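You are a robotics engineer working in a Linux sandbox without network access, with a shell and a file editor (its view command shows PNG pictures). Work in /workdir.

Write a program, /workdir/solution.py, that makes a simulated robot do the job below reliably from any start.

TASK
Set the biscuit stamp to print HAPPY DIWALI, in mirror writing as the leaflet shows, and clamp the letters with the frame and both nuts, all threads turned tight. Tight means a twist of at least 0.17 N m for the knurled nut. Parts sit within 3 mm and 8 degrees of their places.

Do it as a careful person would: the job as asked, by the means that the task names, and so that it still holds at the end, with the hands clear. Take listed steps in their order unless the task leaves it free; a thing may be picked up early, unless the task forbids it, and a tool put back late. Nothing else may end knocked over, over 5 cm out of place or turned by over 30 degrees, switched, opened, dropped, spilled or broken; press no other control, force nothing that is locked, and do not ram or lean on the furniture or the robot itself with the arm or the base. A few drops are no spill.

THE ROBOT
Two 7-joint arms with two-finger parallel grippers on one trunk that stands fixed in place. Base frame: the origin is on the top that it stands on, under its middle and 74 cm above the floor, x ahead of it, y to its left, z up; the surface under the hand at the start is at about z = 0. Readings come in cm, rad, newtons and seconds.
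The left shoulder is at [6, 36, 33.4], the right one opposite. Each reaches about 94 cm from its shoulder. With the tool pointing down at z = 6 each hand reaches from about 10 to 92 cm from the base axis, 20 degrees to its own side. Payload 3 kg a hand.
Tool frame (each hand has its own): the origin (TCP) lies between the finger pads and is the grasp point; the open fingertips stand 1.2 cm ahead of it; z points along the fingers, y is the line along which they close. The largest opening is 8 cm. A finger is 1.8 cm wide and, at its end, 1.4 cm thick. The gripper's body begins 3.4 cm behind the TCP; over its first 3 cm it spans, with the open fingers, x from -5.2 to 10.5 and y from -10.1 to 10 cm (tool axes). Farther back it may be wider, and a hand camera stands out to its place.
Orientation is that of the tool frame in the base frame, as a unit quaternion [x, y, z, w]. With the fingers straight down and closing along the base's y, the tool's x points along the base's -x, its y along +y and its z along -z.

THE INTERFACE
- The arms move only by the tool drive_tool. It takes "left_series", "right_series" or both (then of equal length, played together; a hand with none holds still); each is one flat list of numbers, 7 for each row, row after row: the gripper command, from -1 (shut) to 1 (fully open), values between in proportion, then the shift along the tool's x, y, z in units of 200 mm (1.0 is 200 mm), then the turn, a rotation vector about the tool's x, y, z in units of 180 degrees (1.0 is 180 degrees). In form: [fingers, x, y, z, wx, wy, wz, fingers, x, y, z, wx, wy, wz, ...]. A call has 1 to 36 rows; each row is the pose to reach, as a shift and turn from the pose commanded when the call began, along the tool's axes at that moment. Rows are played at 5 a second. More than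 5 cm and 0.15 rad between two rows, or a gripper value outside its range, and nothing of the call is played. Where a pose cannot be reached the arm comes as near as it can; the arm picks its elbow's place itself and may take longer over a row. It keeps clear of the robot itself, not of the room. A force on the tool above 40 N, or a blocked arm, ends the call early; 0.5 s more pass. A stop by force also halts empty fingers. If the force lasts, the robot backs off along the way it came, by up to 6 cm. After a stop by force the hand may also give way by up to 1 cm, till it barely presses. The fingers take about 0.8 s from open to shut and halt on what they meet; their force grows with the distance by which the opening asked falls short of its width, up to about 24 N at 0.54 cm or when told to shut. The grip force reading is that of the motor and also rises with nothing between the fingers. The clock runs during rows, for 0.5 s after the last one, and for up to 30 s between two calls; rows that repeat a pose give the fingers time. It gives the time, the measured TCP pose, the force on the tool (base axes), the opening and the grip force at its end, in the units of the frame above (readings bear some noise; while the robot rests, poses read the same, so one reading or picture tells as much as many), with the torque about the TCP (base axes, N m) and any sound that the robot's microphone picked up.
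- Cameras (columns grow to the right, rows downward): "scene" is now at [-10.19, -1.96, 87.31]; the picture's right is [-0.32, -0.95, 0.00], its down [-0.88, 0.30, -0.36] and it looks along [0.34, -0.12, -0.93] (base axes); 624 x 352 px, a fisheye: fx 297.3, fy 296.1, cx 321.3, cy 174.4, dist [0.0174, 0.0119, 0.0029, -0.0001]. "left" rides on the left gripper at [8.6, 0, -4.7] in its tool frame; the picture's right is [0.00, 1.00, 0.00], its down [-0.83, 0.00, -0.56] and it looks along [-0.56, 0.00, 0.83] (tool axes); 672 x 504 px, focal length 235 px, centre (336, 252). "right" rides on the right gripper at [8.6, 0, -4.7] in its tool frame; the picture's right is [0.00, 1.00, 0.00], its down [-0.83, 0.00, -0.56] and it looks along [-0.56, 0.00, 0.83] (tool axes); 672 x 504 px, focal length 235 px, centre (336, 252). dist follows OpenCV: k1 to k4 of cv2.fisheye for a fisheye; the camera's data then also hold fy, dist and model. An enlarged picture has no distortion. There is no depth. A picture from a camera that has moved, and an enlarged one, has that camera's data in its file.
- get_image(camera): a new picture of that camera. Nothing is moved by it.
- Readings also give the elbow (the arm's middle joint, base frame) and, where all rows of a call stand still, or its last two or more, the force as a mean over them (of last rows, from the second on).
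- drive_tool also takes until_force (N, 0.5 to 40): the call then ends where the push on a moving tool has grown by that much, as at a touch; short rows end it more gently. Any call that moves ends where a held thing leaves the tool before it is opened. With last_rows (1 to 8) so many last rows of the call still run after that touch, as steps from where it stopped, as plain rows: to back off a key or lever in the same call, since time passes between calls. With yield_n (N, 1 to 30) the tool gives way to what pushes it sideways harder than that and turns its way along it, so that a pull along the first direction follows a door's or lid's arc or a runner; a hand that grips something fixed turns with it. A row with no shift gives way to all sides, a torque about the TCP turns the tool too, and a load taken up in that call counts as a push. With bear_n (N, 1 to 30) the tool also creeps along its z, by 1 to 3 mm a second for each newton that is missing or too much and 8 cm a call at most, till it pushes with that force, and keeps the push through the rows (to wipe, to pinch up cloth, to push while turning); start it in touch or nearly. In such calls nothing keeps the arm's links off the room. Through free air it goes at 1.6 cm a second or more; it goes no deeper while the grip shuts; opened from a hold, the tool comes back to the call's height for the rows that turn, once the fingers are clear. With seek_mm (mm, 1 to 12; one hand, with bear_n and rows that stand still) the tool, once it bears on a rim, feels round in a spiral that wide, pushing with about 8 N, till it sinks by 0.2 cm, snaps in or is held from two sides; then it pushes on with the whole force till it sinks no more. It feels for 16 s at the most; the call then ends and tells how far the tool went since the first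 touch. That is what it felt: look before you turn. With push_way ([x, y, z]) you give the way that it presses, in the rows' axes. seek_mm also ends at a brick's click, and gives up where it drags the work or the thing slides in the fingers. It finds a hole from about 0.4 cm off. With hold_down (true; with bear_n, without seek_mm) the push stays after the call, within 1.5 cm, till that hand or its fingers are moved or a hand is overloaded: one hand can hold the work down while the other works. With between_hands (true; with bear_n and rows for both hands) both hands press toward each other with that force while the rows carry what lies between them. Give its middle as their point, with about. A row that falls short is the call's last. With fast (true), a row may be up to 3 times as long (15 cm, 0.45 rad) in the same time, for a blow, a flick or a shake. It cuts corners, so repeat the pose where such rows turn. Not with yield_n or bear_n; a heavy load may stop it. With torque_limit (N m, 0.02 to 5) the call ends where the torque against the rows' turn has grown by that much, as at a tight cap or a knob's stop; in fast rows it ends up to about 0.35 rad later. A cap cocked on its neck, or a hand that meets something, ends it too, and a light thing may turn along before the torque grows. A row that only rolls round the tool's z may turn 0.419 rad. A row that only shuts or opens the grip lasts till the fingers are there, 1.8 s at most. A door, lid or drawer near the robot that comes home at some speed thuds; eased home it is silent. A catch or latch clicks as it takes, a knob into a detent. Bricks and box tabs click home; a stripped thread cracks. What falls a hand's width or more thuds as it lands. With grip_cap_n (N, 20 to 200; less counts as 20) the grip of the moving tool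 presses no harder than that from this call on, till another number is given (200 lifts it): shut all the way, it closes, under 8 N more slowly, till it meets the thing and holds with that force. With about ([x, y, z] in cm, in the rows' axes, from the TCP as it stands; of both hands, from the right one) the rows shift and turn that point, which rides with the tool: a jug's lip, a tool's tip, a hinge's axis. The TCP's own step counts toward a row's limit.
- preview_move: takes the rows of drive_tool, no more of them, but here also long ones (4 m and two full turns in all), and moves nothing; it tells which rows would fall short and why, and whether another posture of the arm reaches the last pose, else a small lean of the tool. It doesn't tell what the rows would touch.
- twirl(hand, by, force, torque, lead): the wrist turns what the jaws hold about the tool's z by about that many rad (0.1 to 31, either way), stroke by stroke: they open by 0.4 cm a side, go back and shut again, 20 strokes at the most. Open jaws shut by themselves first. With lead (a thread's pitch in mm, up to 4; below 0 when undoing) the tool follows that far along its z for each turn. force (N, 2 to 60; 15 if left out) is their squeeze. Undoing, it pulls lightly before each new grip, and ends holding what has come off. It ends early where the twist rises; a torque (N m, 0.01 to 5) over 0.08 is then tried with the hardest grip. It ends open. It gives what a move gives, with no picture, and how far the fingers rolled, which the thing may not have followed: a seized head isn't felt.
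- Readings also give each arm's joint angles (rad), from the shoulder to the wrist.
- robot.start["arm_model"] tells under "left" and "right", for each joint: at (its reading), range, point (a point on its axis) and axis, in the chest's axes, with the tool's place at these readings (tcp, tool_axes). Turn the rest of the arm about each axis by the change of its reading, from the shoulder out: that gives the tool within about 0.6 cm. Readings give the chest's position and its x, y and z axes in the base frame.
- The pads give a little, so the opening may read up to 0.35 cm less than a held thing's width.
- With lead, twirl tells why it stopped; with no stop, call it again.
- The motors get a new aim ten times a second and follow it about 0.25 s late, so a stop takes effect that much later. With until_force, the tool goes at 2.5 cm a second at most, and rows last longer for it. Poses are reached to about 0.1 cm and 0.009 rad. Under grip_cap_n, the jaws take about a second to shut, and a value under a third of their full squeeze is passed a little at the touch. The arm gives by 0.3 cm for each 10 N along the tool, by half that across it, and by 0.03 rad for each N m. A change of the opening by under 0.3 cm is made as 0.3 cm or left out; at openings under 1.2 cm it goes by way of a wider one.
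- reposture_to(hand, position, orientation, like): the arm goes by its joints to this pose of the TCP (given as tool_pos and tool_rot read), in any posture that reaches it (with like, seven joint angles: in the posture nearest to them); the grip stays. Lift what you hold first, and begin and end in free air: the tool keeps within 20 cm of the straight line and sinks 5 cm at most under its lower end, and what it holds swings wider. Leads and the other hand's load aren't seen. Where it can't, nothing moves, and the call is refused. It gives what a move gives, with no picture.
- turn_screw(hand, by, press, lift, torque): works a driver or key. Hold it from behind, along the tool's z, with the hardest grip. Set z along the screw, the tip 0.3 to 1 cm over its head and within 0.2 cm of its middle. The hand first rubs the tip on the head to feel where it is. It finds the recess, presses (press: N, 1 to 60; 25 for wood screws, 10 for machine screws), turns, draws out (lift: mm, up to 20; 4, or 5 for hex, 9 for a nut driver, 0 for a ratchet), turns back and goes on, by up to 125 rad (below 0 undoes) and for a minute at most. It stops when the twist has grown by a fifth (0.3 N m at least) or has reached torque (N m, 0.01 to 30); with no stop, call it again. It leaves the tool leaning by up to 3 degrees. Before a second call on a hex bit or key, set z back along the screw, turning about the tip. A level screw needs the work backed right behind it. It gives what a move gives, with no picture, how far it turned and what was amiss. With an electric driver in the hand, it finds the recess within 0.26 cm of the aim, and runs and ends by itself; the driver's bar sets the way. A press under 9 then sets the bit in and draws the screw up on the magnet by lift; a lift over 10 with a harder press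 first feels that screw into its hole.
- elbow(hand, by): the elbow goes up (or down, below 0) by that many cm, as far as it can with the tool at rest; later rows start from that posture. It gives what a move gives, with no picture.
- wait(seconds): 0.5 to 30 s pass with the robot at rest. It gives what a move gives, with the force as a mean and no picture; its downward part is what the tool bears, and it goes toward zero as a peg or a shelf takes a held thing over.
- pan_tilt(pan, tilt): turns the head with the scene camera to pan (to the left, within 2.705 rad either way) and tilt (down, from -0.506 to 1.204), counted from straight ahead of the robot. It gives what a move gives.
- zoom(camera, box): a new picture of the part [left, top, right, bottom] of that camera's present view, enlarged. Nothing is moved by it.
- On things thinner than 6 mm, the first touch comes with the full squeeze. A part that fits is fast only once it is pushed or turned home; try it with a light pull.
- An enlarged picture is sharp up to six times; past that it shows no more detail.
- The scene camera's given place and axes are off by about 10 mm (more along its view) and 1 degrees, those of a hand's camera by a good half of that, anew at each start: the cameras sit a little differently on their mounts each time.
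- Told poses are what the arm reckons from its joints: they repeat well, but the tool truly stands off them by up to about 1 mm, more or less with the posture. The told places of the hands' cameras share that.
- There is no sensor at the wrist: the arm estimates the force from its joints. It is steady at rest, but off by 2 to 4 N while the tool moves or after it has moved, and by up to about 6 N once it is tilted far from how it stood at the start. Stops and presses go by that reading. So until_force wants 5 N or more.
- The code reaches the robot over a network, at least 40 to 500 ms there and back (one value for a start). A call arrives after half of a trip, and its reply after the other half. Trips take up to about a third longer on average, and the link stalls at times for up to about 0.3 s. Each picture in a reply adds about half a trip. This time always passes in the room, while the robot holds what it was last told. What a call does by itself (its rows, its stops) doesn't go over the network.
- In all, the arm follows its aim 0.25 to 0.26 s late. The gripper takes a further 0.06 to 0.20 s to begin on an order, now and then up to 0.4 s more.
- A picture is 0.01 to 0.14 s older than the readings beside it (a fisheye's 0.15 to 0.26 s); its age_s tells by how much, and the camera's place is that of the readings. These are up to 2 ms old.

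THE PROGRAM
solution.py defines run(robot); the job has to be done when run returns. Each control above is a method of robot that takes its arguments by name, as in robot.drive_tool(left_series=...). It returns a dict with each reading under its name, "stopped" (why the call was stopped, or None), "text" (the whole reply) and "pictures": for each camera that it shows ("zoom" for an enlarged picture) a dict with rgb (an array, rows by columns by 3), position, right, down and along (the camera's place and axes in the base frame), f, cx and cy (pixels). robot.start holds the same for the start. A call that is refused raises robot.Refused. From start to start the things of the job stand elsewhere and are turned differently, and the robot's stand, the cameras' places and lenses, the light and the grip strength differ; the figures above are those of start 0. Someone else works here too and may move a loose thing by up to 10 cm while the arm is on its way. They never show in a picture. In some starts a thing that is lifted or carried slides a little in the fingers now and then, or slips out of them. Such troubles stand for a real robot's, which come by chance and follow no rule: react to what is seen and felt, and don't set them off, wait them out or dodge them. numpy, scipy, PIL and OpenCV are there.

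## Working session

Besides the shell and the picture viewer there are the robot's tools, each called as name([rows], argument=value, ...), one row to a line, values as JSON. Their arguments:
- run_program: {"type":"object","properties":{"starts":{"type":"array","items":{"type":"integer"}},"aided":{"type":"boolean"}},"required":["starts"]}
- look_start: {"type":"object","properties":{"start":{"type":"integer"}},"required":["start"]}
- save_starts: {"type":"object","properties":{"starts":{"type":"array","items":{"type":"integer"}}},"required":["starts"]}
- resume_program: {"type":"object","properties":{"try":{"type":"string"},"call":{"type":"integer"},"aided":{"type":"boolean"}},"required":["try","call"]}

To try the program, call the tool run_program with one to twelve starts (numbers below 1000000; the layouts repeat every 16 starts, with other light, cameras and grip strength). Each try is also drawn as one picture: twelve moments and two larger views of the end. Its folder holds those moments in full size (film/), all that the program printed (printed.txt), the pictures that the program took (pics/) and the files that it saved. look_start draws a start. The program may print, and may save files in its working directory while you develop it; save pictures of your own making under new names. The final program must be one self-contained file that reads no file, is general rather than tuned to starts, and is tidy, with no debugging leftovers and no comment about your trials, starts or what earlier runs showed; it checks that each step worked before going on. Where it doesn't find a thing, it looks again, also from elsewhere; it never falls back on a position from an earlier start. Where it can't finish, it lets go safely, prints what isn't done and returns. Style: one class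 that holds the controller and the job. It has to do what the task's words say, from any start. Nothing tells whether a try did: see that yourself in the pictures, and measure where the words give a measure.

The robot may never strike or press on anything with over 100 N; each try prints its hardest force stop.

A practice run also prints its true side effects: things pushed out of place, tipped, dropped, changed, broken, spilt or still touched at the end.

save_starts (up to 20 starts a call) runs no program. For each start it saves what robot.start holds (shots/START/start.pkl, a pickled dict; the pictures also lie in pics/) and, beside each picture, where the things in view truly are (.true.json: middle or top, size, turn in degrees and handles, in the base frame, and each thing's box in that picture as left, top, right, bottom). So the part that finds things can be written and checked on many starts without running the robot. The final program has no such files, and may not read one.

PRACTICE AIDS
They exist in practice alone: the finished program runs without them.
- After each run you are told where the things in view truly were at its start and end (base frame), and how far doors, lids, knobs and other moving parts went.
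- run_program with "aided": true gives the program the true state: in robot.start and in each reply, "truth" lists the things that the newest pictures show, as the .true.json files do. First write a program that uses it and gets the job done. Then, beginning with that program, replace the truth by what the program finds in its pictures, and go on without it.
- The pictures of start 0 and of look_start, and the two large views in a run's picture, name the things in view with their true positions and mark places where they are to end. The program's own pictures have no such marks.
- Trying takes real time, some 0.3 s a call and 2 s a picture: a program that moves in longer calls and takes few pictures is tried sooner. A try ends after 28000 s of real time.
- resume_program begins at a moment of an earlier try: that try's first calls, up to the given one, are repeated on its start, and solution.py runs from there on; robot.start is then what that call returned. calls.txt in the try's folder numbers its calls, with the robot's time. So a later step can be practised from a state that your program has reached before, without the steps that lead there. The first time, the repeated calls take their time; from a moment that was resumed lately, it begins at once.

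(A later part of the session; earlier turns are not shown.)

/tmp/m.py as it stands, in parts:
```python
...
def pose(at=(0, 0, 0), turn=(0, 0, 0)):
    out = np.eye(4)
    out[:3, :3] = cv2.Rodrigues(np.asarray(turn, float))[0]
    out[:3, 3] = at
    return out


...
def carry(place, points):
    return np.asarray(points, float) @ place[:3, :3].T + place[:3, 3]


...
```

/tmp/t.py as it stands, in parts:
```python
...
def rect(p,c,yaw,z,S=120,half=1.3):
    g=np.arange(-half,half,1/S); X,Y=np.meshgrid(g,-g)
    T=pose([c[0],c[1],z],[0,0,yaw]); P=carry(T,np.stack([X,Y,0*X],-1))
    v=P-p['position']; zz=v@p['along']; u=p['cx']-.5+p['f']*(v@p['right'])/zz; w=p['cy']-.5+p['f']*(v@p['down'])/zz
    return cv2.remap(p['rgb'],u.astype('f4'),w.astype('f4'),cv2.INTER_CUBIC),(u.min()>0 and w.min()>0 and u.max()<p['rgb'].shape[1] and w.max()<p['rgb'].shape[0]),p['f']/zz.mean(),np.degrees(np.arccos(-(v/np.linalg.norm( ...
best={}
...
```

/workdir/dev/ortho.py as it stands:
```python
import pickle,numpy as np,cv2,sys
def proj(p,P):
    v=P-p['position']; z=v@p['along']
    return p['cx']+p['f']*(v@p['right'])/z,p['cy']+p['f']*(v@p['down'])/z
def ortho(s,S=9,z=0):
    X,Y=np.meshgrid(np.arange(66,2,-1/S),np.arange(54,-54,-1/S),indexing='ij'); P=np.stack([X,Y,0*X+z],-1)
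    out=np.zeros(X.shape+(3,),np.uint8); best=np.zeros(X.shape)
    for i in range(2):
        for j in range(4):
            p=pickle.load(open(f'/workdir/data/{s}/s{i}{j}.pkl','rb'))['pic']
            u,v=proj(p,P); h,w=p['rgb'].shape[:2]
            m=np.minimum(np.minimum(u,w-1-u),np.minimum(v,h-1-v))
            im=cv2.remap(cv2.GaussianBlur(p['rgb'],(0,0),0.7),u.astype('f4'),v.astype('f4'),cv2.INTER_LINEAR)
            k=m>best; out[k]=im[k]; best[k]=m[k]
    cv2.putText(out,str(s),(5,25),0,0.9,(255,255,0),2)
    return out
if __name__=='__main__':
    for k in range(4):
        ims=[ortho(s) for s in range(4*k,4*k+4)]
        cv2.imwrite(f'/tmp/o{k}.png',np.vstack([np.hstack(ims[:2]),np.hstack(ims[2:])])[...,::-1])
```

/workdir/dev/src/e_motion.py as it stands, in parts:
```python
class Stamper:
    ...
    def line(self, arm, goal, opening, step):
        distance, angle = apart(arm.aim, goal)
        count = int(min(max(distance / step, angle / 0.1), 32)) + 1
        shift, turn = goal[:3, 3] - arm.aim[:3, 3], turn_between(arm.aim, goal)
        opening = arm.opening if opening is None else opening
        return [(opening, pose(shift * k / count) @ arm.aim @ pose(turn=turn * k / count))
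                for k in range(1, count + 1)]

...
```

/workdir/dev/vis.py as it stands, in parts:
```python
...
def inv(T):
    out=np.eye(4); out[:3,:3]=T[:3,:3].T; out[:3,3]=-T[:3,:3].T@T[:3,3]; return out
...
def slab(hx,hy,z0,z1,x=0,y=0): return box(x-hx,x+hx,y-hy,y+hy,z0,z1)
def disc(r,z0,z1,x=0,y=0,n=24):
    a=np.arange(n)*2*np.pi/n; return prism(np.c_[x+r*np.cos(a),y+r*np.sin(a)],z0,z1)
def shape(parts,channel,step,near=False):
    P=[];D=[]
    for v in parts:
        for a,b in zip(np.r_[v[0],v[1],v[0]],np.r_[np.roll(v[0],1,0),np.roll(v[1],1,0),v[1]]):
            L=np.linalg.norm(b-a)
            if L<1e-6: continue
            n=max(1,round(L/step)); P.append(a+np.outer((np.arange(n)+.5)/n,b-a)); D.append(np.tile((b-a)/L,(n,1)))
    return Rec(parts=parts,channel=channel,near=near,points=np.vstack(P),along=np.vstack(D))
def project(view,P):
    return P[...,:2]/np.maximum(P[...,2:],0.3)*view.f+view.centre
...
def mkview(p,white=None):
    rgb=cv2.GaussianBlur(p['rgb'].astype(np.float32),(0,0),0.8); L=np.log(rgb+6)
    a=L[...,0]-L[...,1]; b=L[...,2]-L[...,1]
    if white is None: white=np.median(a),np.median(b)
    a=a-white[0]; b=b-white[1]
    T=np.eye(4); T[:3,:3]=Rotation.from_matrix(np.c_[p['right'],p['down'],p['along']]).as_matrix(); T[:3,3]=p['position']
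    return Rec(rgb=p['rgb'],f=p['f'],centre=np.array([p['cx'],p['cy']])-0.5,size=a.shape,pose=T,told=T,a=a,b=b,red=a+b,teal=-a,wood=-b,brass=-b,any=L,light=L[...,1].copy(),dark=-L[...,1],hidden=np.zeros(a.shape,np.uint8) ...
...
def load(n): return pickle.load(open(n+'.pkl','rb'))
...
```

```bash
cd /workdir; cat >> /tmp/t.py <<'EOF'
tiles=[]
for k in sorted(best):
    if 'tray' in k: continue
    top=best[k][0][0]; acc=[]
    for sc,n,t in best[k]:
        if sc<0.75*top or n.startswith('runs/006') or n.startswith('runs/007'): continue
        p=load(n[:-4])['pic']; z=t['foot_top_z'][1]-0.03; yaw=np.radians(t['yaw'])
        im,ok,_,_=rect(p,t['centre'],yaw,z,S=40,half=3.0)
        L=np.log(im.astype(float)+6); a=L[...,0]-L[...,1]+L[...,2]-L[...,1]
        m=(a>0.65).astype(np.uint8); nlab,lab,st,ce=cv2.connectedComponentsWithStats(m)
        cand=[(np.linalg.norm(ce[i]-120),i) for i in range(1,nlab) if 300<st[i,4]<2500]
        if not cand: continue
        i=min(cand)[1]; cx=st[i,0]+st[i,2]/2-.5; cy=st[i,1]+st[i,3]/2-.5
        c=carry(pose(t['centre'],[0,0,yaw]),[(cx-120)/40,-(cy-120)/40,0])
        acc.append(rect(p,c,yaw,z,S=150,half=1.2)[0].astype(float))
    im=np.mean(acc,0).astype(np.uint8).copy()
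    for g in np.arange(-1,1.01,.25):
        u=int(round((g+1.2)*150)); col=(0,0,255) if abs(g)<1e-6 else (90,200,255)
        im[u,::3]=col; im[::3,u]=col
    cv2.putText(im,k[7]+str(len(acc)),(3,20),0,.7,(255,255,0),2); tiles.append(im)
cv2.imwrite('/tmp/l.png',np.vstack([np.hstack(tiles[:5]),np.hstack(tiles[5:10])])[...,::-1])
EOF
python /tmp/t.py >/dev/null
```

```text
(no output)
```

View /tmp/l.png

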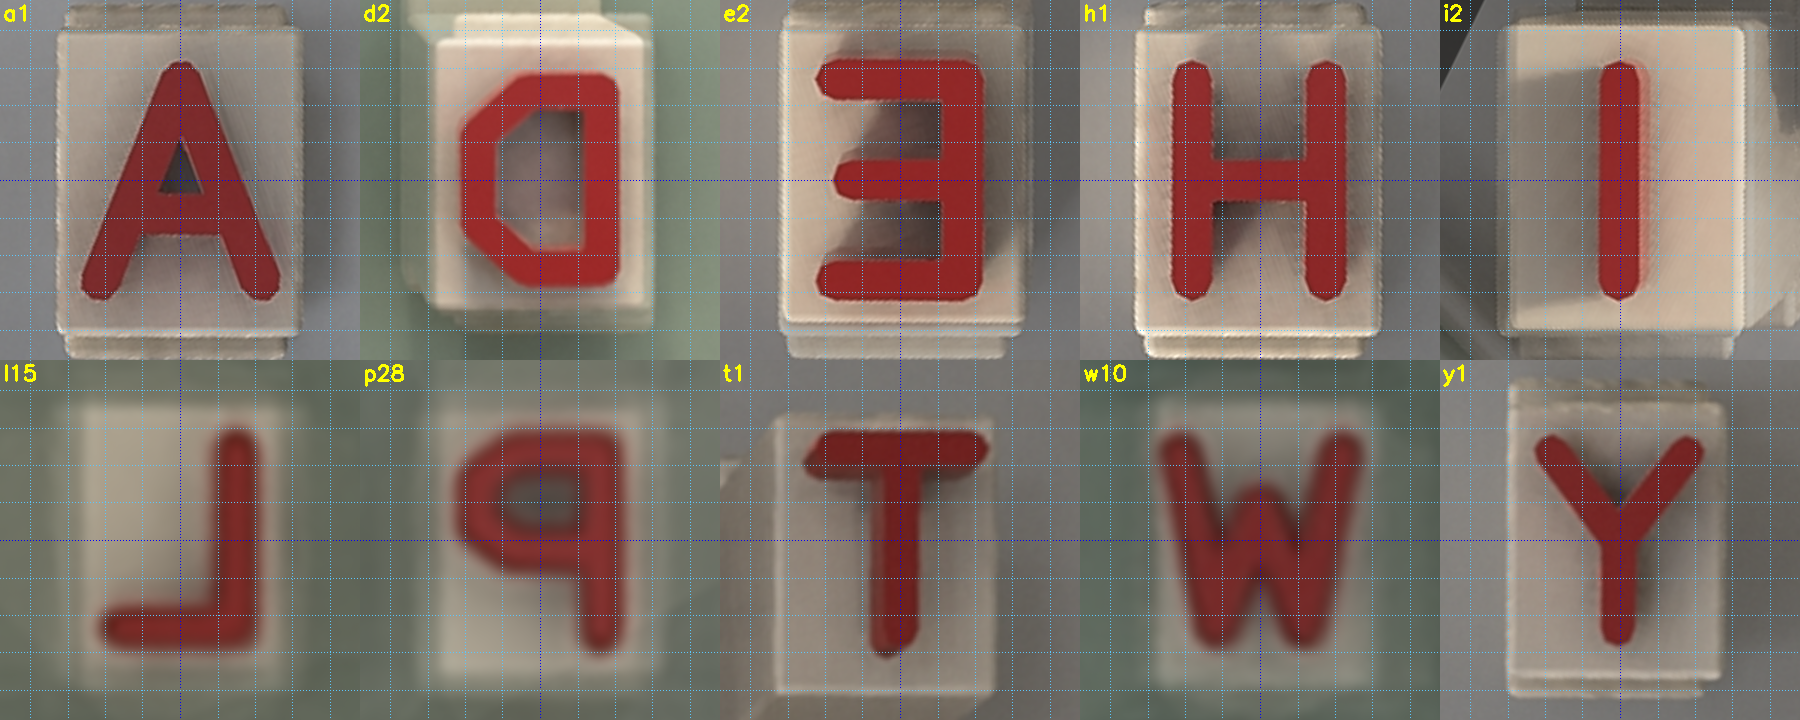

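```bash
cd /workdir; cat > /tmp/t2.py <<'EOF'
import sys; sys.path.insert(0,'dev')
from vis import *
out=[]
for n in ('m0','m1','m2'):
    p=load('runs/016_start0/'+n)['pic']; v=mkview(p); S=3
    im=cv2.resize(p['rgb'],None,fx=S,fy=S,interpolation=cv2.INTER_CUBIC)
    for parts,col in (([disc(4,0,5,x=0,y=0)],(255,255,0)),([slab(4,7,9,11)],(0,255,255)),([slab(1.5,1.5,11,45)],(255,0,255))):
        for part in parts:
            uv=project(v,carry(inv(v.pose),part))*S
            for r in uv: cv2.polylines(im,[r.round().astype(np.int32)],True,col,1)
            for a,b in zip(uv[0,::max(1,len(uv[0])//4)],uv[1,::max(1,len(uv[0])//4)]): cv2.line(im,tuple(a.round().astype(int)),tuple(b.round().astype(int)),col,1)
    c=project(v,carry(inv(v.pose),[0,0,10]))*S; x0=int(np.clip(c[0]-330,0,im.shape[1]-660)); y0=int(np.clip(c[1]-330,0,im.shape[0]-660))
    out.append(im[y0:y0+660,x0:x0+660]); print(p['position'])
cv2.imwrite('/tmp/a.png',np.hstack(out)[...,::-1])
EOF
python /tmp/t2.py
```

```text
[39.18 -1.67 25.64]
[ 31.51 -24.49  17.23]
[31.51 26.47 17.23]
```

View /tmp/a.png

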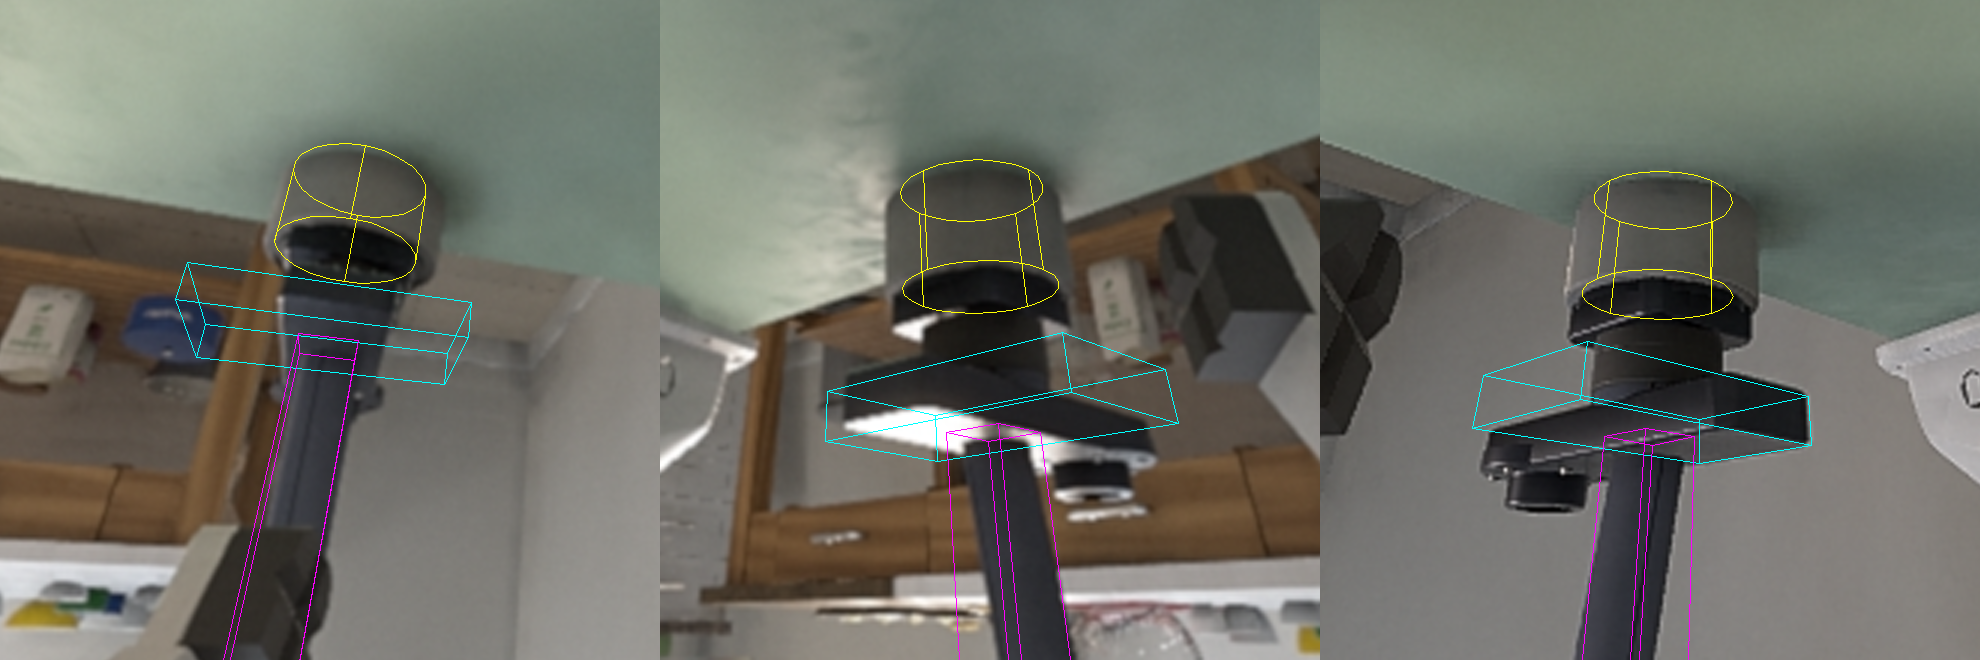

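```bash
cd /workdir; sed -i 's/(\[disc(4,0,5,x=0,y=0)\],(255,255,0)),(\[slab(4,7,9,11)\],(0,255,255)),(\[slab(1.5,1.5,11,45)\],(255,0,255))/([disc(4.8,0,5,x=-0.8,y=0)],(255,255,0)),([box(-12,6.5,-3.3,3.3,9.2,11.3)],(0,255,255)),([slab(1.5,1.5,11,45,x=-1)],(255,0,255))/' /tmp/t2.py; python /tmp/t2.py
```

```text
[39.18 -1.67 25.64]
[ 31.51 -24.49  17.23]
[31.51 26.47 17.23]
```

View /tmp/a.png

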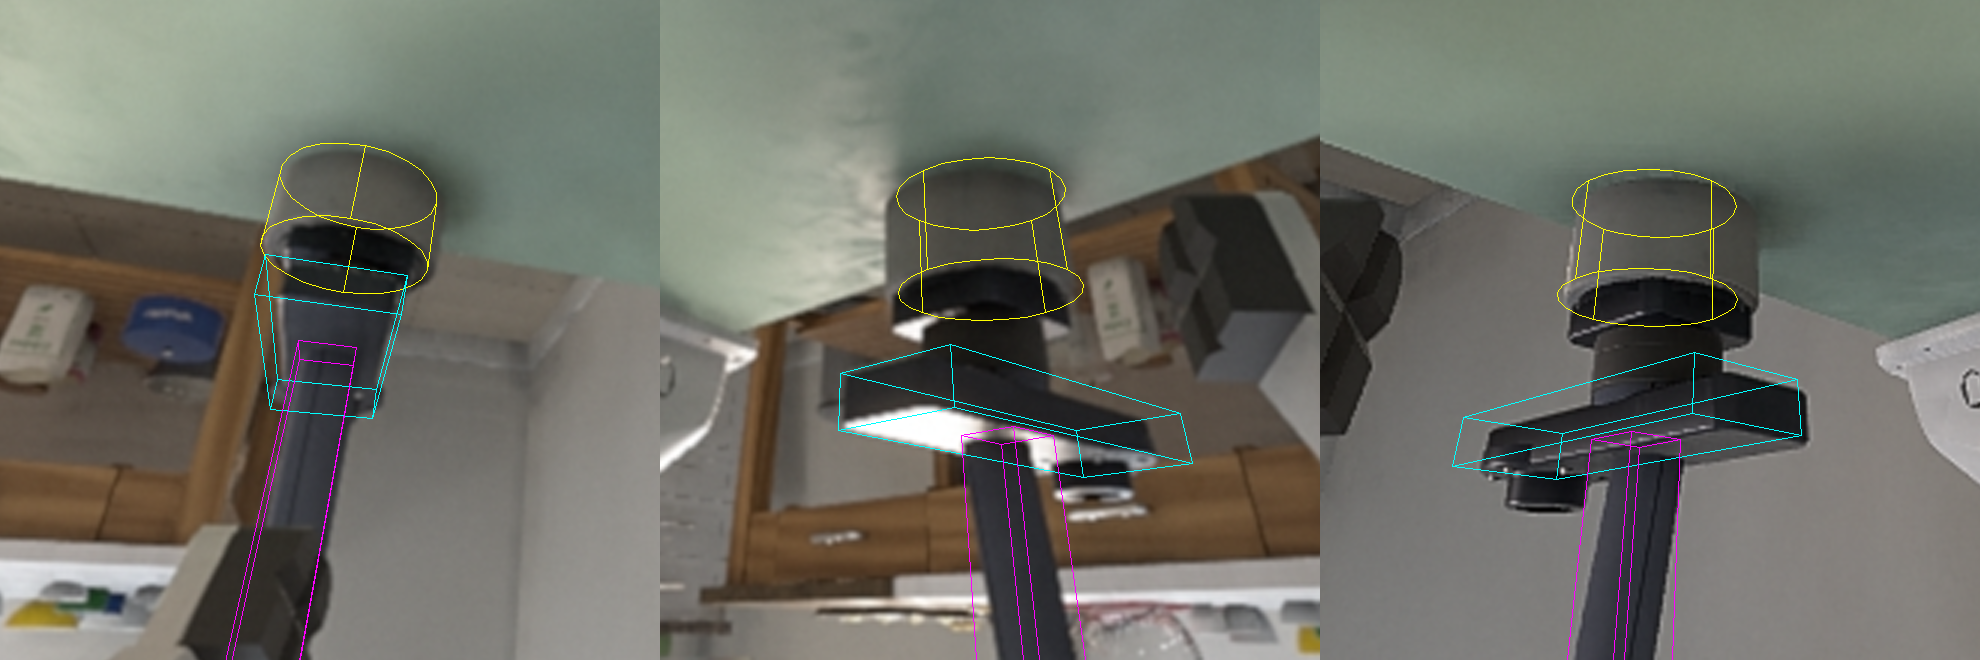

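```bash
cd /workdir; ls /tmp/o*.png || python dev/ortho.py; python - <<'EOF'
import pickle
d=pickle.load(open('/workdir/shots/12/start.pkl','rb')); print(d.keys())
import glob,json
print(glob.glob('/workdir/shots/12/*')+glob.glob('/workdir/shots/12/pics/*'))
d=pickle.load(open('/workdir/data/12/s.pkl','rb'))
for t in d['truth']: print(t)
print({k:v for k,v in d['pic'].items() if k!='rgb'})
d=pickle.load(open('/workdir/data/12/s01.pkl','rb'))
print({k:v for k,v in d['pic'].items() if k!='rgb'})
EOF
```

```text
/tmp/o0.png
/tmp/o1.png
/tmp/o2.png
/tmp/o3.png
dict_keys(['stopped', 'text', 'time_s', 'left_tool_pos', 'left_tool_rot', 'left_force', 'left_torque', 'left_gripper_width', 'left_gripper_force', 'left_joint angles', 'left_elbow', 'right_tool_pos', 'right_tool_rot', 'right_force', 'right_torque', 'right_gripper_width', 'right_gripper_force', 'right_joint angles', 'right_elbow', 'chest position', 'chest axes', 'head pan, tilt', 'pictures', 'arm_model'])
['/workdir/shots/12/start.pkl', '/workdir/shots/12/pics', '/workdir/shots/12/pics/000_scene.png', '/workdir/shots/12/pics/000_left.json', '/workdir/shots/12/pics/000_left.png', '/workdir/shots/12/pics/000_scene.json', '/workdir/shots/12/pics/000_scene.true.json', '/workdir/shots/12/pics/000_right.true.json', '/workdir/shots/12/pics/000_right.png', '/workdir/shots/12/pics/000_left.true.json', '/workdir/shots/12/pics/000_right.json']
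{'name': 'stamp block', 'centre': [37.9, -2.1, 1.9], 'size': [17.6, 9.2, 3.7], 'yaw': -90.0, 'tilt': 0, 'foot_top_z': [0.0, 3.7]}
{'name': 'letter a tile', 'centre': [55.3, 27.2, 1.2], 'size': [1.5, 2.4, 2.4], 'yaw': 115.0, 'tilt': 0, 'foot_top_z': [0.0, 2.4]}
{'name': 'letter p tile', 'centre': [46.7, 18.4, 1.6], 'size': [1.5, 2.4, 2.4], 'yaw': 24.0, 'tilt': 0, 'foot_top_z': [0.4, 2.8]}
{'name': 'letter p tile', 'centre': [16.4, 4.1, 1.2], 'size': [1.5, 2.4, 2.4], 'yaw': -4.0, 'tilt': 0, 'foot_top_z': [0.0, 2.4]}
{'name': 'letter y tile', 'centre': [36.0, -26.6, 1.6], 'size': [1.5, 2.4, 2.4], 'yaw': -90.0, 'tilt': 0, 'foot_top_z': [0.4, 2.8]}
{'name': 'letter i tile', 'centre': [60.9, 20.7, 1.2], 'size': [1.5, 2.4, 2.4], 'yaw': -97.0, 'tilt': 0, 'foot_top_z': [0.0, 2.4]}
{'name': 'letter w tile', 'centre': [43.8, -14.8, 1.2], 'size': [1.5, 2.4, 2.4], 'yaw': 124.0, 'tilt': 0, 'foot_top_z': [0.0, 2.4]}
{'name': 'letter l tile', 'centre': [59.3, -30.6, 1.2], 'size': [1.5, 2.4, 2.4], 'yaw': 16.0, 'tilt': 0, 'foot_top_z': [0.0, 2.4]}
{'name': 'teal frame', 'centre': [23.5, -22.0, 1.6], 'size': [17.2, 8.4, 1.4], 'yaw': 110.0, 'tilt': 8, 'foot_top_z': [-0.1, 3.3]}
{'name': 'knurled nut', 'centre': [23.5, 3.8, 0.5], 'size': [2.5, 2.5, 1.0], 'yaw': -61.0, 'tilt': 0, 'foot_top_z': [0.0, 1.1]}
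{'name': 'knurled nut', 'centre': [23.4, -30.3, 0.5], 'size': [2.5, 2.5, 1.0], 'yaw': 112.0, 'tilt': 0, 'foot_top_z': [0.0, 1.1]}
{'name': 'letter t tile', 'centre': [36.0, -31.0, 1.6], 'size': [1.5, 2.4, 2.4], 'yaw': -90.0, 'tilt': 0, 'foot_top_z': [0.4, 2.8]}
{'name': 'frame tray', 'centre': [38.8, -28.8, 0.8], 'size': [21.5, 23.0, 1.6], 'yaw': -90.0, 'tilt': 0, 'foot_top_z': [0.0, 1.6]}
{'name': 'letter e tile', 'centre': [45.0, 22.9, 1.6], 'size': [1.5, 2.4, 2.4], 'yaw': -90.0, 'tilt': 0, 'foot_top_z': [0.4, 2.8]}
{'name': 'napkin', 'centre': [31.5, 44.3, 2.0], 'corners': [[20.7, 47.4, 0.6], [21.8, 38.7, 0.3], [40.0, 39.6, 0.2], [39.0, 47.4, 4.4]], 'top_z': 6.9, 'own_corners': [[32.4, 45.7, 0.1], [21.8, 38.7, 0.3], [21.5, 48.3, 0.8], [31.9, 41.8, 5.4]], 'lies_open': 0.19}
{'name': 'letter tray', 'centre': [38.8, 17.7, 0.7], 'size': [18.5, 23.0, 1.4], 'yaw': -90.0, 'tilt': 0, 'foot_top_z': [0.0, 1.4]}
{'position': array([-8.210e+00, -1.000e-02,  8.872e+01]), 'right': array([-0.0014, -1.    ,  0.    ]), 'down': array([-0.8407,  0.0012, -0.5415]), 'along': array([ 5.415e-01, -8.000e-04, -8.407e-01]), 'f': 297.3, 'cx': 321.3, 'cy': 174.4, 'fy': 296.1, 'dist': array([ 0.0174,  0.0119,  0.0029, -0.0001]), 'model': 'fisheye', 'age_s': 0.248}
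{'position': array([-8.200e+00, -1.000e-02,  8.872e+01]), 'right': array([-0.0014, -1.    ,  0.    ]), 'down': array([-0.8407,  0.0011, -0.5415]), 'along': array([ 5.415e-01, -7.000e-04, -8.407e-01]), 'f': 1495.4, 'cx': 555.3, 'cy': -150.5, 'age_s': 0.231}
```

View /tmp/o3.png

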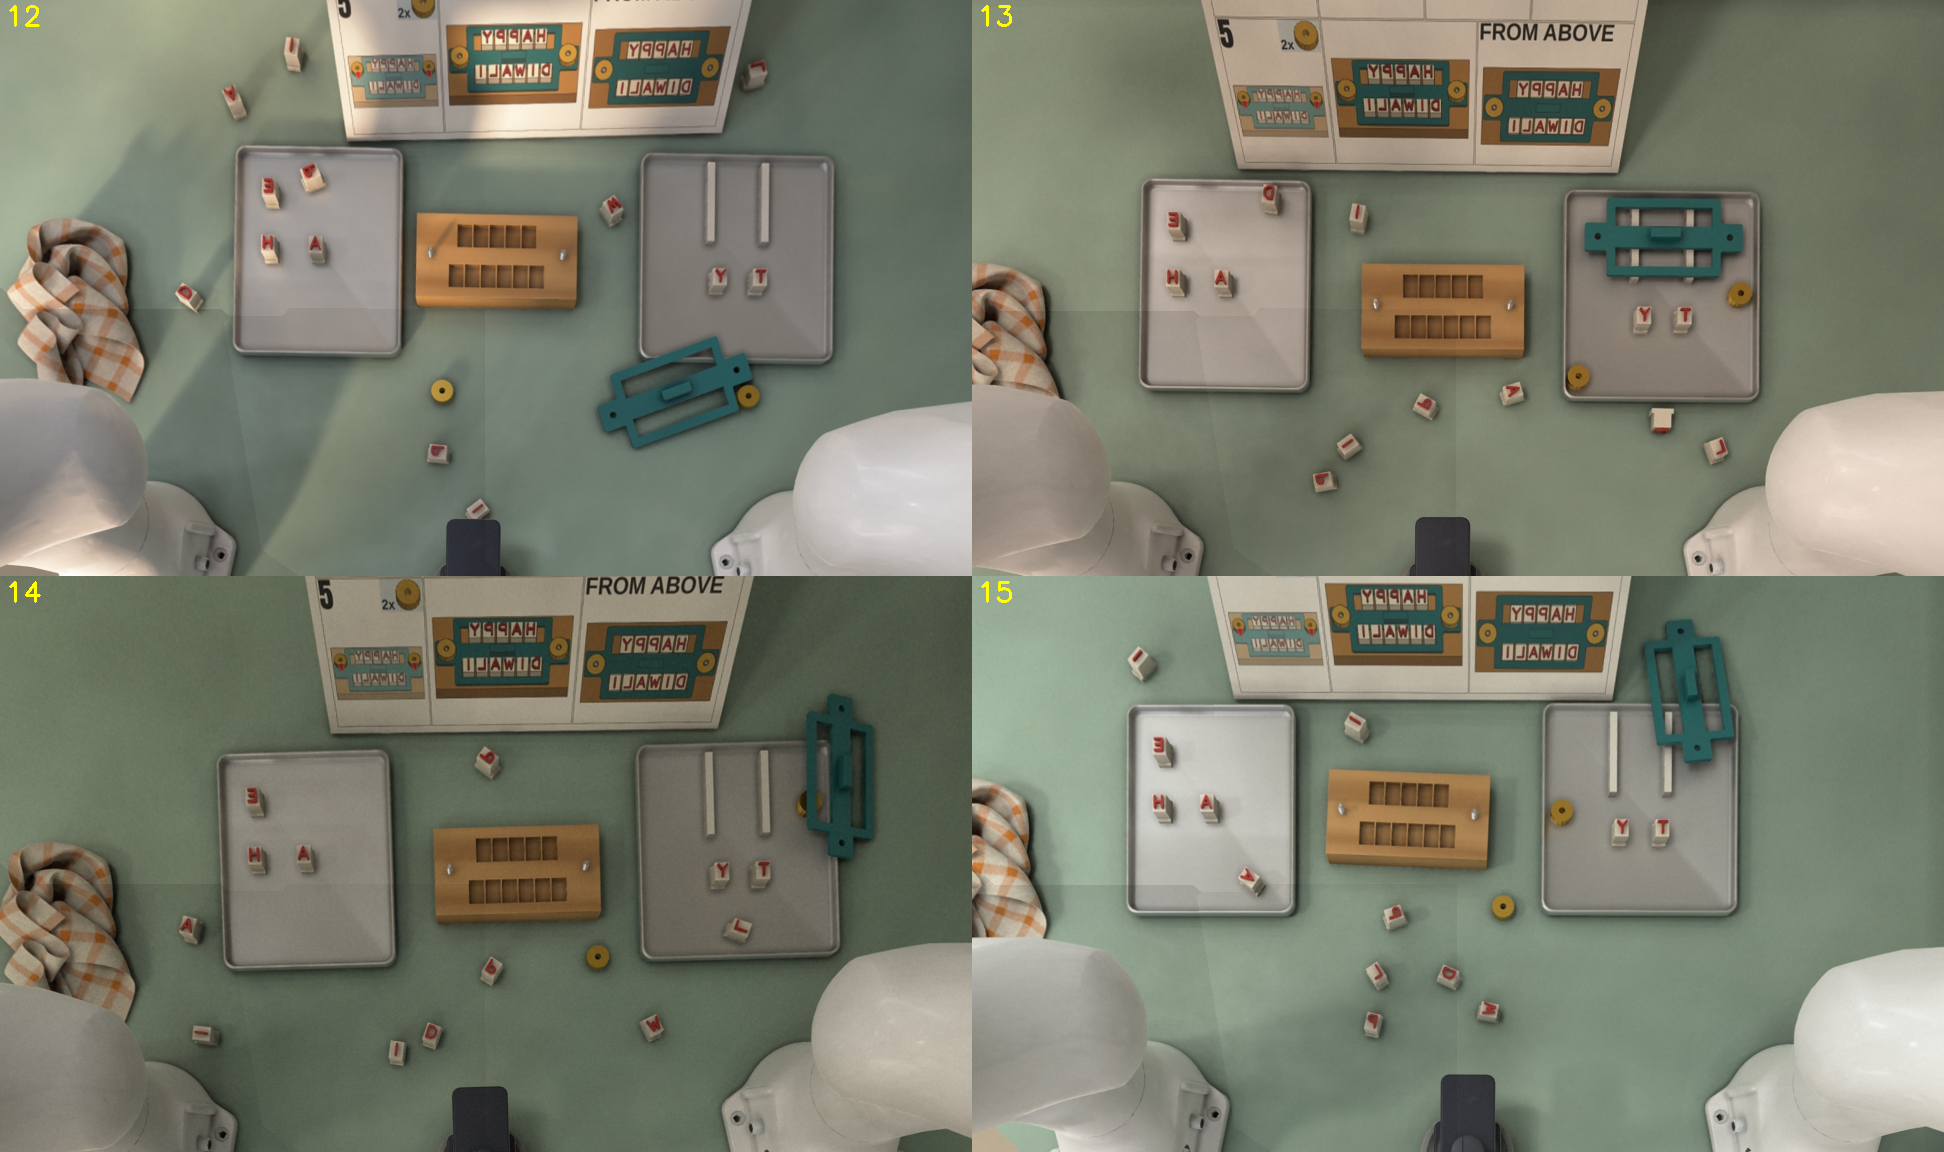

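```bash
cd /workdir; cat dev/exp1.py | cut -c1-260; echo -----; cat dev/exp5.py | cut -c1-260; echo ----; tail -42 runs/014_start0/printed.txt | cut -c1-200
```

```text
SL=[(( 2-i)*1.76,2.2) for i in range(5)]+[((2.5-i)*1.76,-2.2) for i in range(6)]
TOP=2.4
BLOCK=shape([slab(8.8,4.6,0.0,TOP)],'wood',0.25)
RIMS=shape([slab(.805,1.24,TOP,TOP,x,y) for x,y in SL],'dark',0.4,near=True)
def tr(c,name):
    o=c.r.zoom(camera='scene',box=[100,40,520,330])
    return [t for t in o['truth'] if t['name']==name]
def run(robot):
    np.set_printoptions(precision=3,suppress=True,linewidth=170)
    c=Ctl(robot); h='right'
    robot.pan_tilt(pan=0,tilt=1.0)
    T0={}
    for t in robot.start['truth']: T0.setdefault(t['name'],[]).append(t)
    p=c.cmd[h][0].copy(); p[2]=38
    c.move(h,p); c.move(h,[40,-20,38])
    B=T0['stamp block'][0]; B0=pose([*B['centre'][:2],0],[0,0,np.radians(B['yaw'])]); Bc=B['centre']
    V=[]
    for k,(yaw,z,back,side) in enumerate(((-90,9,2,4),(0,9,0,0),(90,9,2,0),(90,13,-4,0))):
        R=down(yaw); x=R.apply([1,0,0])
        c.move(h,np.array([Bc[0]+side,Bc[1],z])-x*back,R,step=4.5,rstep=0.14,hold=2)
        V.append(mkview(c.zoom_at(h,[Bc[0],Bc[1],2.2],f'cal{k}',z=1.6),(-.13,-.1)))
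    place=lambda x,v: inv(v.told@pose(x[6:9],x[9:12]))@nudge(B0,x[:6])
    sg=[.3,.3,.05,.002,.002,.02,.5,.5,.5,.015,.015,.015]
    x,q=fit(V,[BLOCK],place,sg,[40,30,16,8])
    x,q=fit(V,[BLOCK,RIMS],place,sg,[6,4,3,3],x)
    print('cal',x,q); BT=nudge(B0,x[:6]); by=np.degrees(np.arctan2(BT[1,0],BT[0,0]))
    pickle.dump((x,BT),open('cal.pkl','wb'))
    # tile Y
    t=T0['letter y tile'][0]; P=np.array(t['centre'])
    R=down(t['yaw']+180)
    c.move(h,[P[0],P[1],8],R,g=-0.1,hold=2); c.zoom_at(h,[P[0],P[1],2],'t0',z=3)
    c.move(h,[P[0],P[1],0.4+1.0+1.2],hold=2); c.zoom_at(h,[P[0],P[1],2],'t1',z=3)
    c.move(h,g=-1,hold=3); print(c.last['text']); c.zoom_at(h,[P[0],P[1],2],'t2',z=3)
    c.move(h,[P[0],P[1],9],hold=2); c.zoom_at(h,[P[0],P[1],8.4],'t3',z=3)
    S=carry(BT,[*SL[4],0]); R=down(by+180)
    c.move(h,[S[0],S[1],5.2],R,hold=2); c.zoom_at(h,[S[0],S[1],3],'t4',z=2.5)
    c.move(h,[S[0],S[1],3.6],step=0.15,until_force=5); print(c.last['text']); c.zoom_at(h,[S[0],S[1],3],'t5',z=2.5)
    c.move(h,g=-0.25,hold=3); c.move(h,[S[0],S[1],9],hold=1); c.zoom_at(h,[S[0],S[1],3],'t6',z=2.5)
    # nut
    t=T0['knurled nut'][1]; P=np.array(t['centre'])
    R=down(90)
    c.move(h,[P[0],P[1],8],R,g=0.0,hold=2); c.zoom_at(h,[P[0],P[1],1],'n0',z=3)
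    c.move(h,[P[0],P[1],0.4+0.2+1.2],hold=2); c.zoom_at(h,[P[0],P[1],1],'n1',z=3)
    c.move(h,g=-1,hold=3); c.zoom_at(h,[P[0],P[1],1],'n2',z=3)
    c.move(h,[P[0],P[1],9],hold=2); c.zoom_at(h,[P[0],P[1],8.4],'n3',z=3)
    S=carry(BT,[7.2,0,0]); R=down(by+180)
    c.move(h,[S[0],S[1],6],R,hold=2); c.zoom_at(h,[S[0],S[1],4],'n4',z=2.5)
    c.move(h,[S[0],S[1],4],step=0.15,until_force=5); print(c.last['text']); c.zoom_at(h,[S[0],S[1],4],'n5',z=2.5)
    for k in range(3):
        c.last=robot.twirl(hand=h,by=6.28,lead=1.0,torque=0.3); print(c.last['text'])
        c.zoom_at(h,[S[0],S[1],4],f'n6{k}',z=2.5)
    c.cmd[h]=c.pose(h); c.g[h]=0
    c.move(h,[S[0],S[1],12],hold=1); c.zoom_at(h,[S[0],S[1],3],'n7',z=2.5)
-----
def near(c,name,P):
    o=c.r.get_image(camera='right'); L=[t for t in o['truth'] if name in t['name']]
    return min(L,key=lambda t:np.linalg.norm(np.array(t['centre'][:2])-P[:2])) if L else None
def run(robot):
    np.set_printoptions(precision=3,suppress=True,linewidth=170)
    c=Ctl(robot); h='right'
    B=[t for t in robot.start['truth'] if 'block' in t['name']][0]
    p=c.cmd[h][0].copy(); p[2]=38
    c.move(h,p); c.move(h,[40,-20,30]); 
    if True:
        c.move(h,[30,-12,12]); t=near(c,'nut',np.array([29,-11])); P=np.array(t['centre']); print(t)
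        c.move(h,[P[0],P[1],4],g=-1,hold=2); c.zoom_at(h,P,'d0',z=2.5)
        c.move(h,[P[0],P[1],2],step=0.2,until_force=6)
        c.move(h,c.cmd[h][0]-[0,0,0.15],hold=1)
        c.move(h,c.cmd[h][0]+[2,-2,0],step=0.3); c.move(h,c.cmd[h][0]+[0,0,5]); c.zoom_at(h,P,'d1',z=2.5); print(near(c,'nut',P))
        for yaw,pitch,roll in ((90,-25,0),(90,-45,0),(-90,45,0),(-90,60,0),(-90,75,0),(0,0,30),(0,0,45)):
            R=down(yaw,pitch)*Rot.from_euler('x',roll,degrees=True)
            if not c.repo(h,[22,-4,14],R): continue
            p=c.cmd[h][0].copy(); p[2]=0.5
            c.move(h,p,step=0.3,until_force=6); print('   touch',yaw,pitch,roll,c.last['right_tool_pos'],c.last['right_torque'])
            p[2]=14; c.move(h,p)
----
 201.7 [37.82, -9.01, 4.22] yaw 134.1 F [-2.4, 1.5, 0.3] Mz 0.09 w 3.06 LF [-1.3, 1.6, 0.5] |  [([38.7, -1.8], -97.0), (3.4, 19.0)]
[-0.032 -0.257 -0.966] [ 0.118  0.959 -0.259]
left -> [50. 25. 25.] at [49.95 25.   24.96] rot err 0.0045 F [0.0, 0.8, 0.0] w 7.99 stop None pics [] t 202.9
left -> [39.66 12.04 14.  ] at [39.66 11.95 13.98] rot err 0.0039 F [-0.4, 0.6, 0.1] w 4.61 stop None pics [] t 206.3
, tilt: [-0.002, 1.002]
left -> [39.66  6.04  5.  ] at [39.68  6.06  4.97] rot err 0.003 F [0.1, 0.6, 1.2] w 4.61 stop None pics [] t 207.6
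, tilt: [-0.002, 1.002]
left -> [39.66  6.04  3.  ] at [39.7   6.    3.82] rot err 0.003 F [-0.5, 0.9, 1.6] w 4.61 stop stopped in row 8 (left hand): the force on the tool changed by as much as was asked; the commanded pose 
 209.8 [37.82, -9.02, 4.22] yaw 134.1 F [-2.1, 1.7, 1.4] Mz 0.15 w 3.06 LF [-0.5, 0.9, 1.6] | stopped in row 8 (left hand): the force on the tool changed by as much [([38.7, -1.7], -97.0), (3.4, 19.0)
left -> [39.7   6.    3.42] at [39.74  5.99  3.81] rot err 0.0035 F [-2.1, 1.3, 11.7] w 4.64 stop None pics [] t 210.8
 210.8 [37.82, -9.01, 4.23] yaw 134.1 F [-2.0, 1.7, 1.4] Mz 0.14 w 3.06 LF [-2.1, 1.3, 11.7] |  [([38.7, -1.7], -97.0), (3.4, 19.0)]
p 212.8 [37.84, -9.0, 4.25] yaw 134.1 F [-1.3, 3.2, 1.9] Mz 0.15 w 2.41 LF [-2.2, 0.3, 12.0] |  [([38.6, -1.8], -97.0), (3.4, 18.0)]
0 214.3 [37.77, -9.02, 4.23] yaw 64.2 F [-2.2, 2.4, 1.2] Mz 0.2 w 2.41 LF [-1.8, 0.3, 11.7] |  [([38.7, -1.8], -97.0), (3.3, -52.0)]
b 215.9 [37.79, -8.99, 4.25] yaw 134.8 F [-3.0, 3.5, 0.8] Mz 0.25 w 3.02 LF [-2.3, 0.3, 11.8] |  [([38.7, -1.8], -97.0), (3.3, -52.0)]
p 216.9 [37.8, -8.98, 4.25] yaw 134.4 F [-1.9, 4.6, 0.7] Mz 0.21 w 2.41 LF [-1.6, -0.2, 11.8] |  [([38.6, -1.8], -97.0), (3.3, -53.0)]
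1 218.4 [37.8, -9.0, 4.23] yaw 63.8 F [-2.2, 4.0, 1.7] Mz 0.06 w 2.41 LF [-1.2, -1.2, 11.2] |  [([38.7, -1.8], -97.0), (3.3, -123.0)]
b 219.8 [37.79, -9.04, 4.25] yaw 134.6 F [-1.3, 1.4, 2.6] Mz 0.21 w 2.99 LF [-1.5, -0.5, 11.8] |  [([38.7, -1.8], -97.0), (3.3, -123.0)]
p 221.1 [37.82, -9.0, 4.25] yaw 134.4 F [-0.8, 2.1, 1.5] Mz 0.16 w 2.38 LF [-1.6, -0.8, 12.0] |  [([38.7, -1.8], -97.0), (3.3, -123.0)]
2 222.3 [37.8, -9.06, 4.24] yaw 98.6 F [-2.5, 1.5, 1.4] Mz 0.16 w 2.38 LF [-1.1, 1.3, 3.3] | stopped in row 4 (right hand): the torque grew by the amount asked; th [([38.2, -1.7], -94.0), (3.3, -156.0
wait 224.0 [37.8, -9.05, 4.24] yaw 98.8 F [-2.7, 0.6, 1.1] Mz 0.09 w 2.38 LF [-0.5, 0.6, 1.2] |  [([38.2, -1.7], -94.0), (3.3, -155.0)]
more 226.4 [37.78, -9.02, 4.24] yaw 95.4 F [-2.1, 2.7, 1.1] Mz 0.28 w 2.38 LF [-0.1, 0.1, 1.4] |  [([38.5, -1.7], -96.0), (3.3, -158.0)]
more 228.9 [37.74, -9.02, 4.24] yaw 91.8 F [-2.9, 3.4, 2.2] Mz 0.22 w 2.38 LF [-0.3, 0.2, 1.2] |  [([38.9, -1.8], -99.0), (3.3, -161.0)]
more 231.3 [37.8, -9.04, 4.24] yaw 88.4 F [-1.3, 1.4, 2.1] Mz 0.2 w 2.38 LF [-0.4, 0.3, 1.5] |  [([39.3, -1.9], -102.0), (3.3, -165.0)]
more 233.8 [37.77, -9.03, 4.24] yaw 85.4 F [-1.6, 3.4, 0.8] Mz 0.4 w 2.38 LF [-0.3, 0.5, 1.4] |  [([39.6, -1.9], -105.0), (3.3, -167.0)]
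more 236.2 [37.72, -9.01, 4.24] yaw 82.1 F [-3.8, 2.1, 2.8] Mz 0.44 w 2.38 LF [2.0, 0.4, 1.9] |  [([39.7, -1.9], -106.0), (3.3, -168.0)]
more 238.7 [37.74, -9.03, 4.24] yaw 78.6 F [-4.8, 3.2, 2.1] Mz 0.28 w 2.41 LF [1.9, 0.5, 1.5] |  [([39.7, -1.9], -106.0), (3.3, -168.0)]
more 241.2 [37.75, -9.06, 4.24] yaw 74.7 F [-3.1, 4.4, 2.2] Mz 0.31 w 2.41 LF [1.5, 0.5, 1.6] |  [([39.7, -1.9], -106.0), (3.3, -168.0)]
more 243.6 [37.78, -9.05, 4.23] yaw 71.2 F [-1.6, 3.6, 2.5] Mz 0.22 w 2.41 LF [1.2, 0.2, 1.3] |  [([39.7, -2.0], -105.0), (3.3, -168.0)]
more 246.1 [37.76, -9.04, 4.23] yaw 67.8 F [-0.7, 4.1, 2.7] Mz 0.21 w 2.41 LF [0.2, 0.3, 1.6] |  [([39.7, -2.0], -105.0), (3.3, -168.0)]
more 248.5 [37.82, -9.04, 4.23] yaw 64.5 F [-0.5, 3.3, 3.1] Mz 0.2 w 2.41 LF [0.5, 0.0, 1.5] |  [([39.8, -2.0], -105.0), (3.3, -167.0)]
more 251.0 [37.81, -9.05, 4.23] yaw 60.9 F [-1.7, 1.8, 2.2] Mz 0.18 w 2.38 LF [0.4, 0.2, 1.3] |  [([39.8, -2.0], -105.0), (3.3, -167.0)]
more 253.4 [37.78, -9.01, 4.23] yaw 57.8 F [-1.7, 3.6, 1.7] Mz 0.35 w 2.38 LF [0.4, 0.0, 1.4] |  [([39.7, -2.0], -105.0), (3.3, -168.0)]
open 256.6 [37.78, -9.01, 4.22] yaw 57.2 F [-0.7, 2.4, 1.8] Mz 0.23 w 3.06 LF [0.0, 0.0, 1.5] |  [([39.7, -2.0], -105.0), (3.3, -167.0)]
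dict_keys(['stopped', 'text', 'time_s', 'left_tool_pos', 'left_tool_rot', 'left_force', 'left_mean force', 'left_torque', 'left_gripper_width', 'left_gripper_force', 'left_joint angles', 'left_elbow',
```

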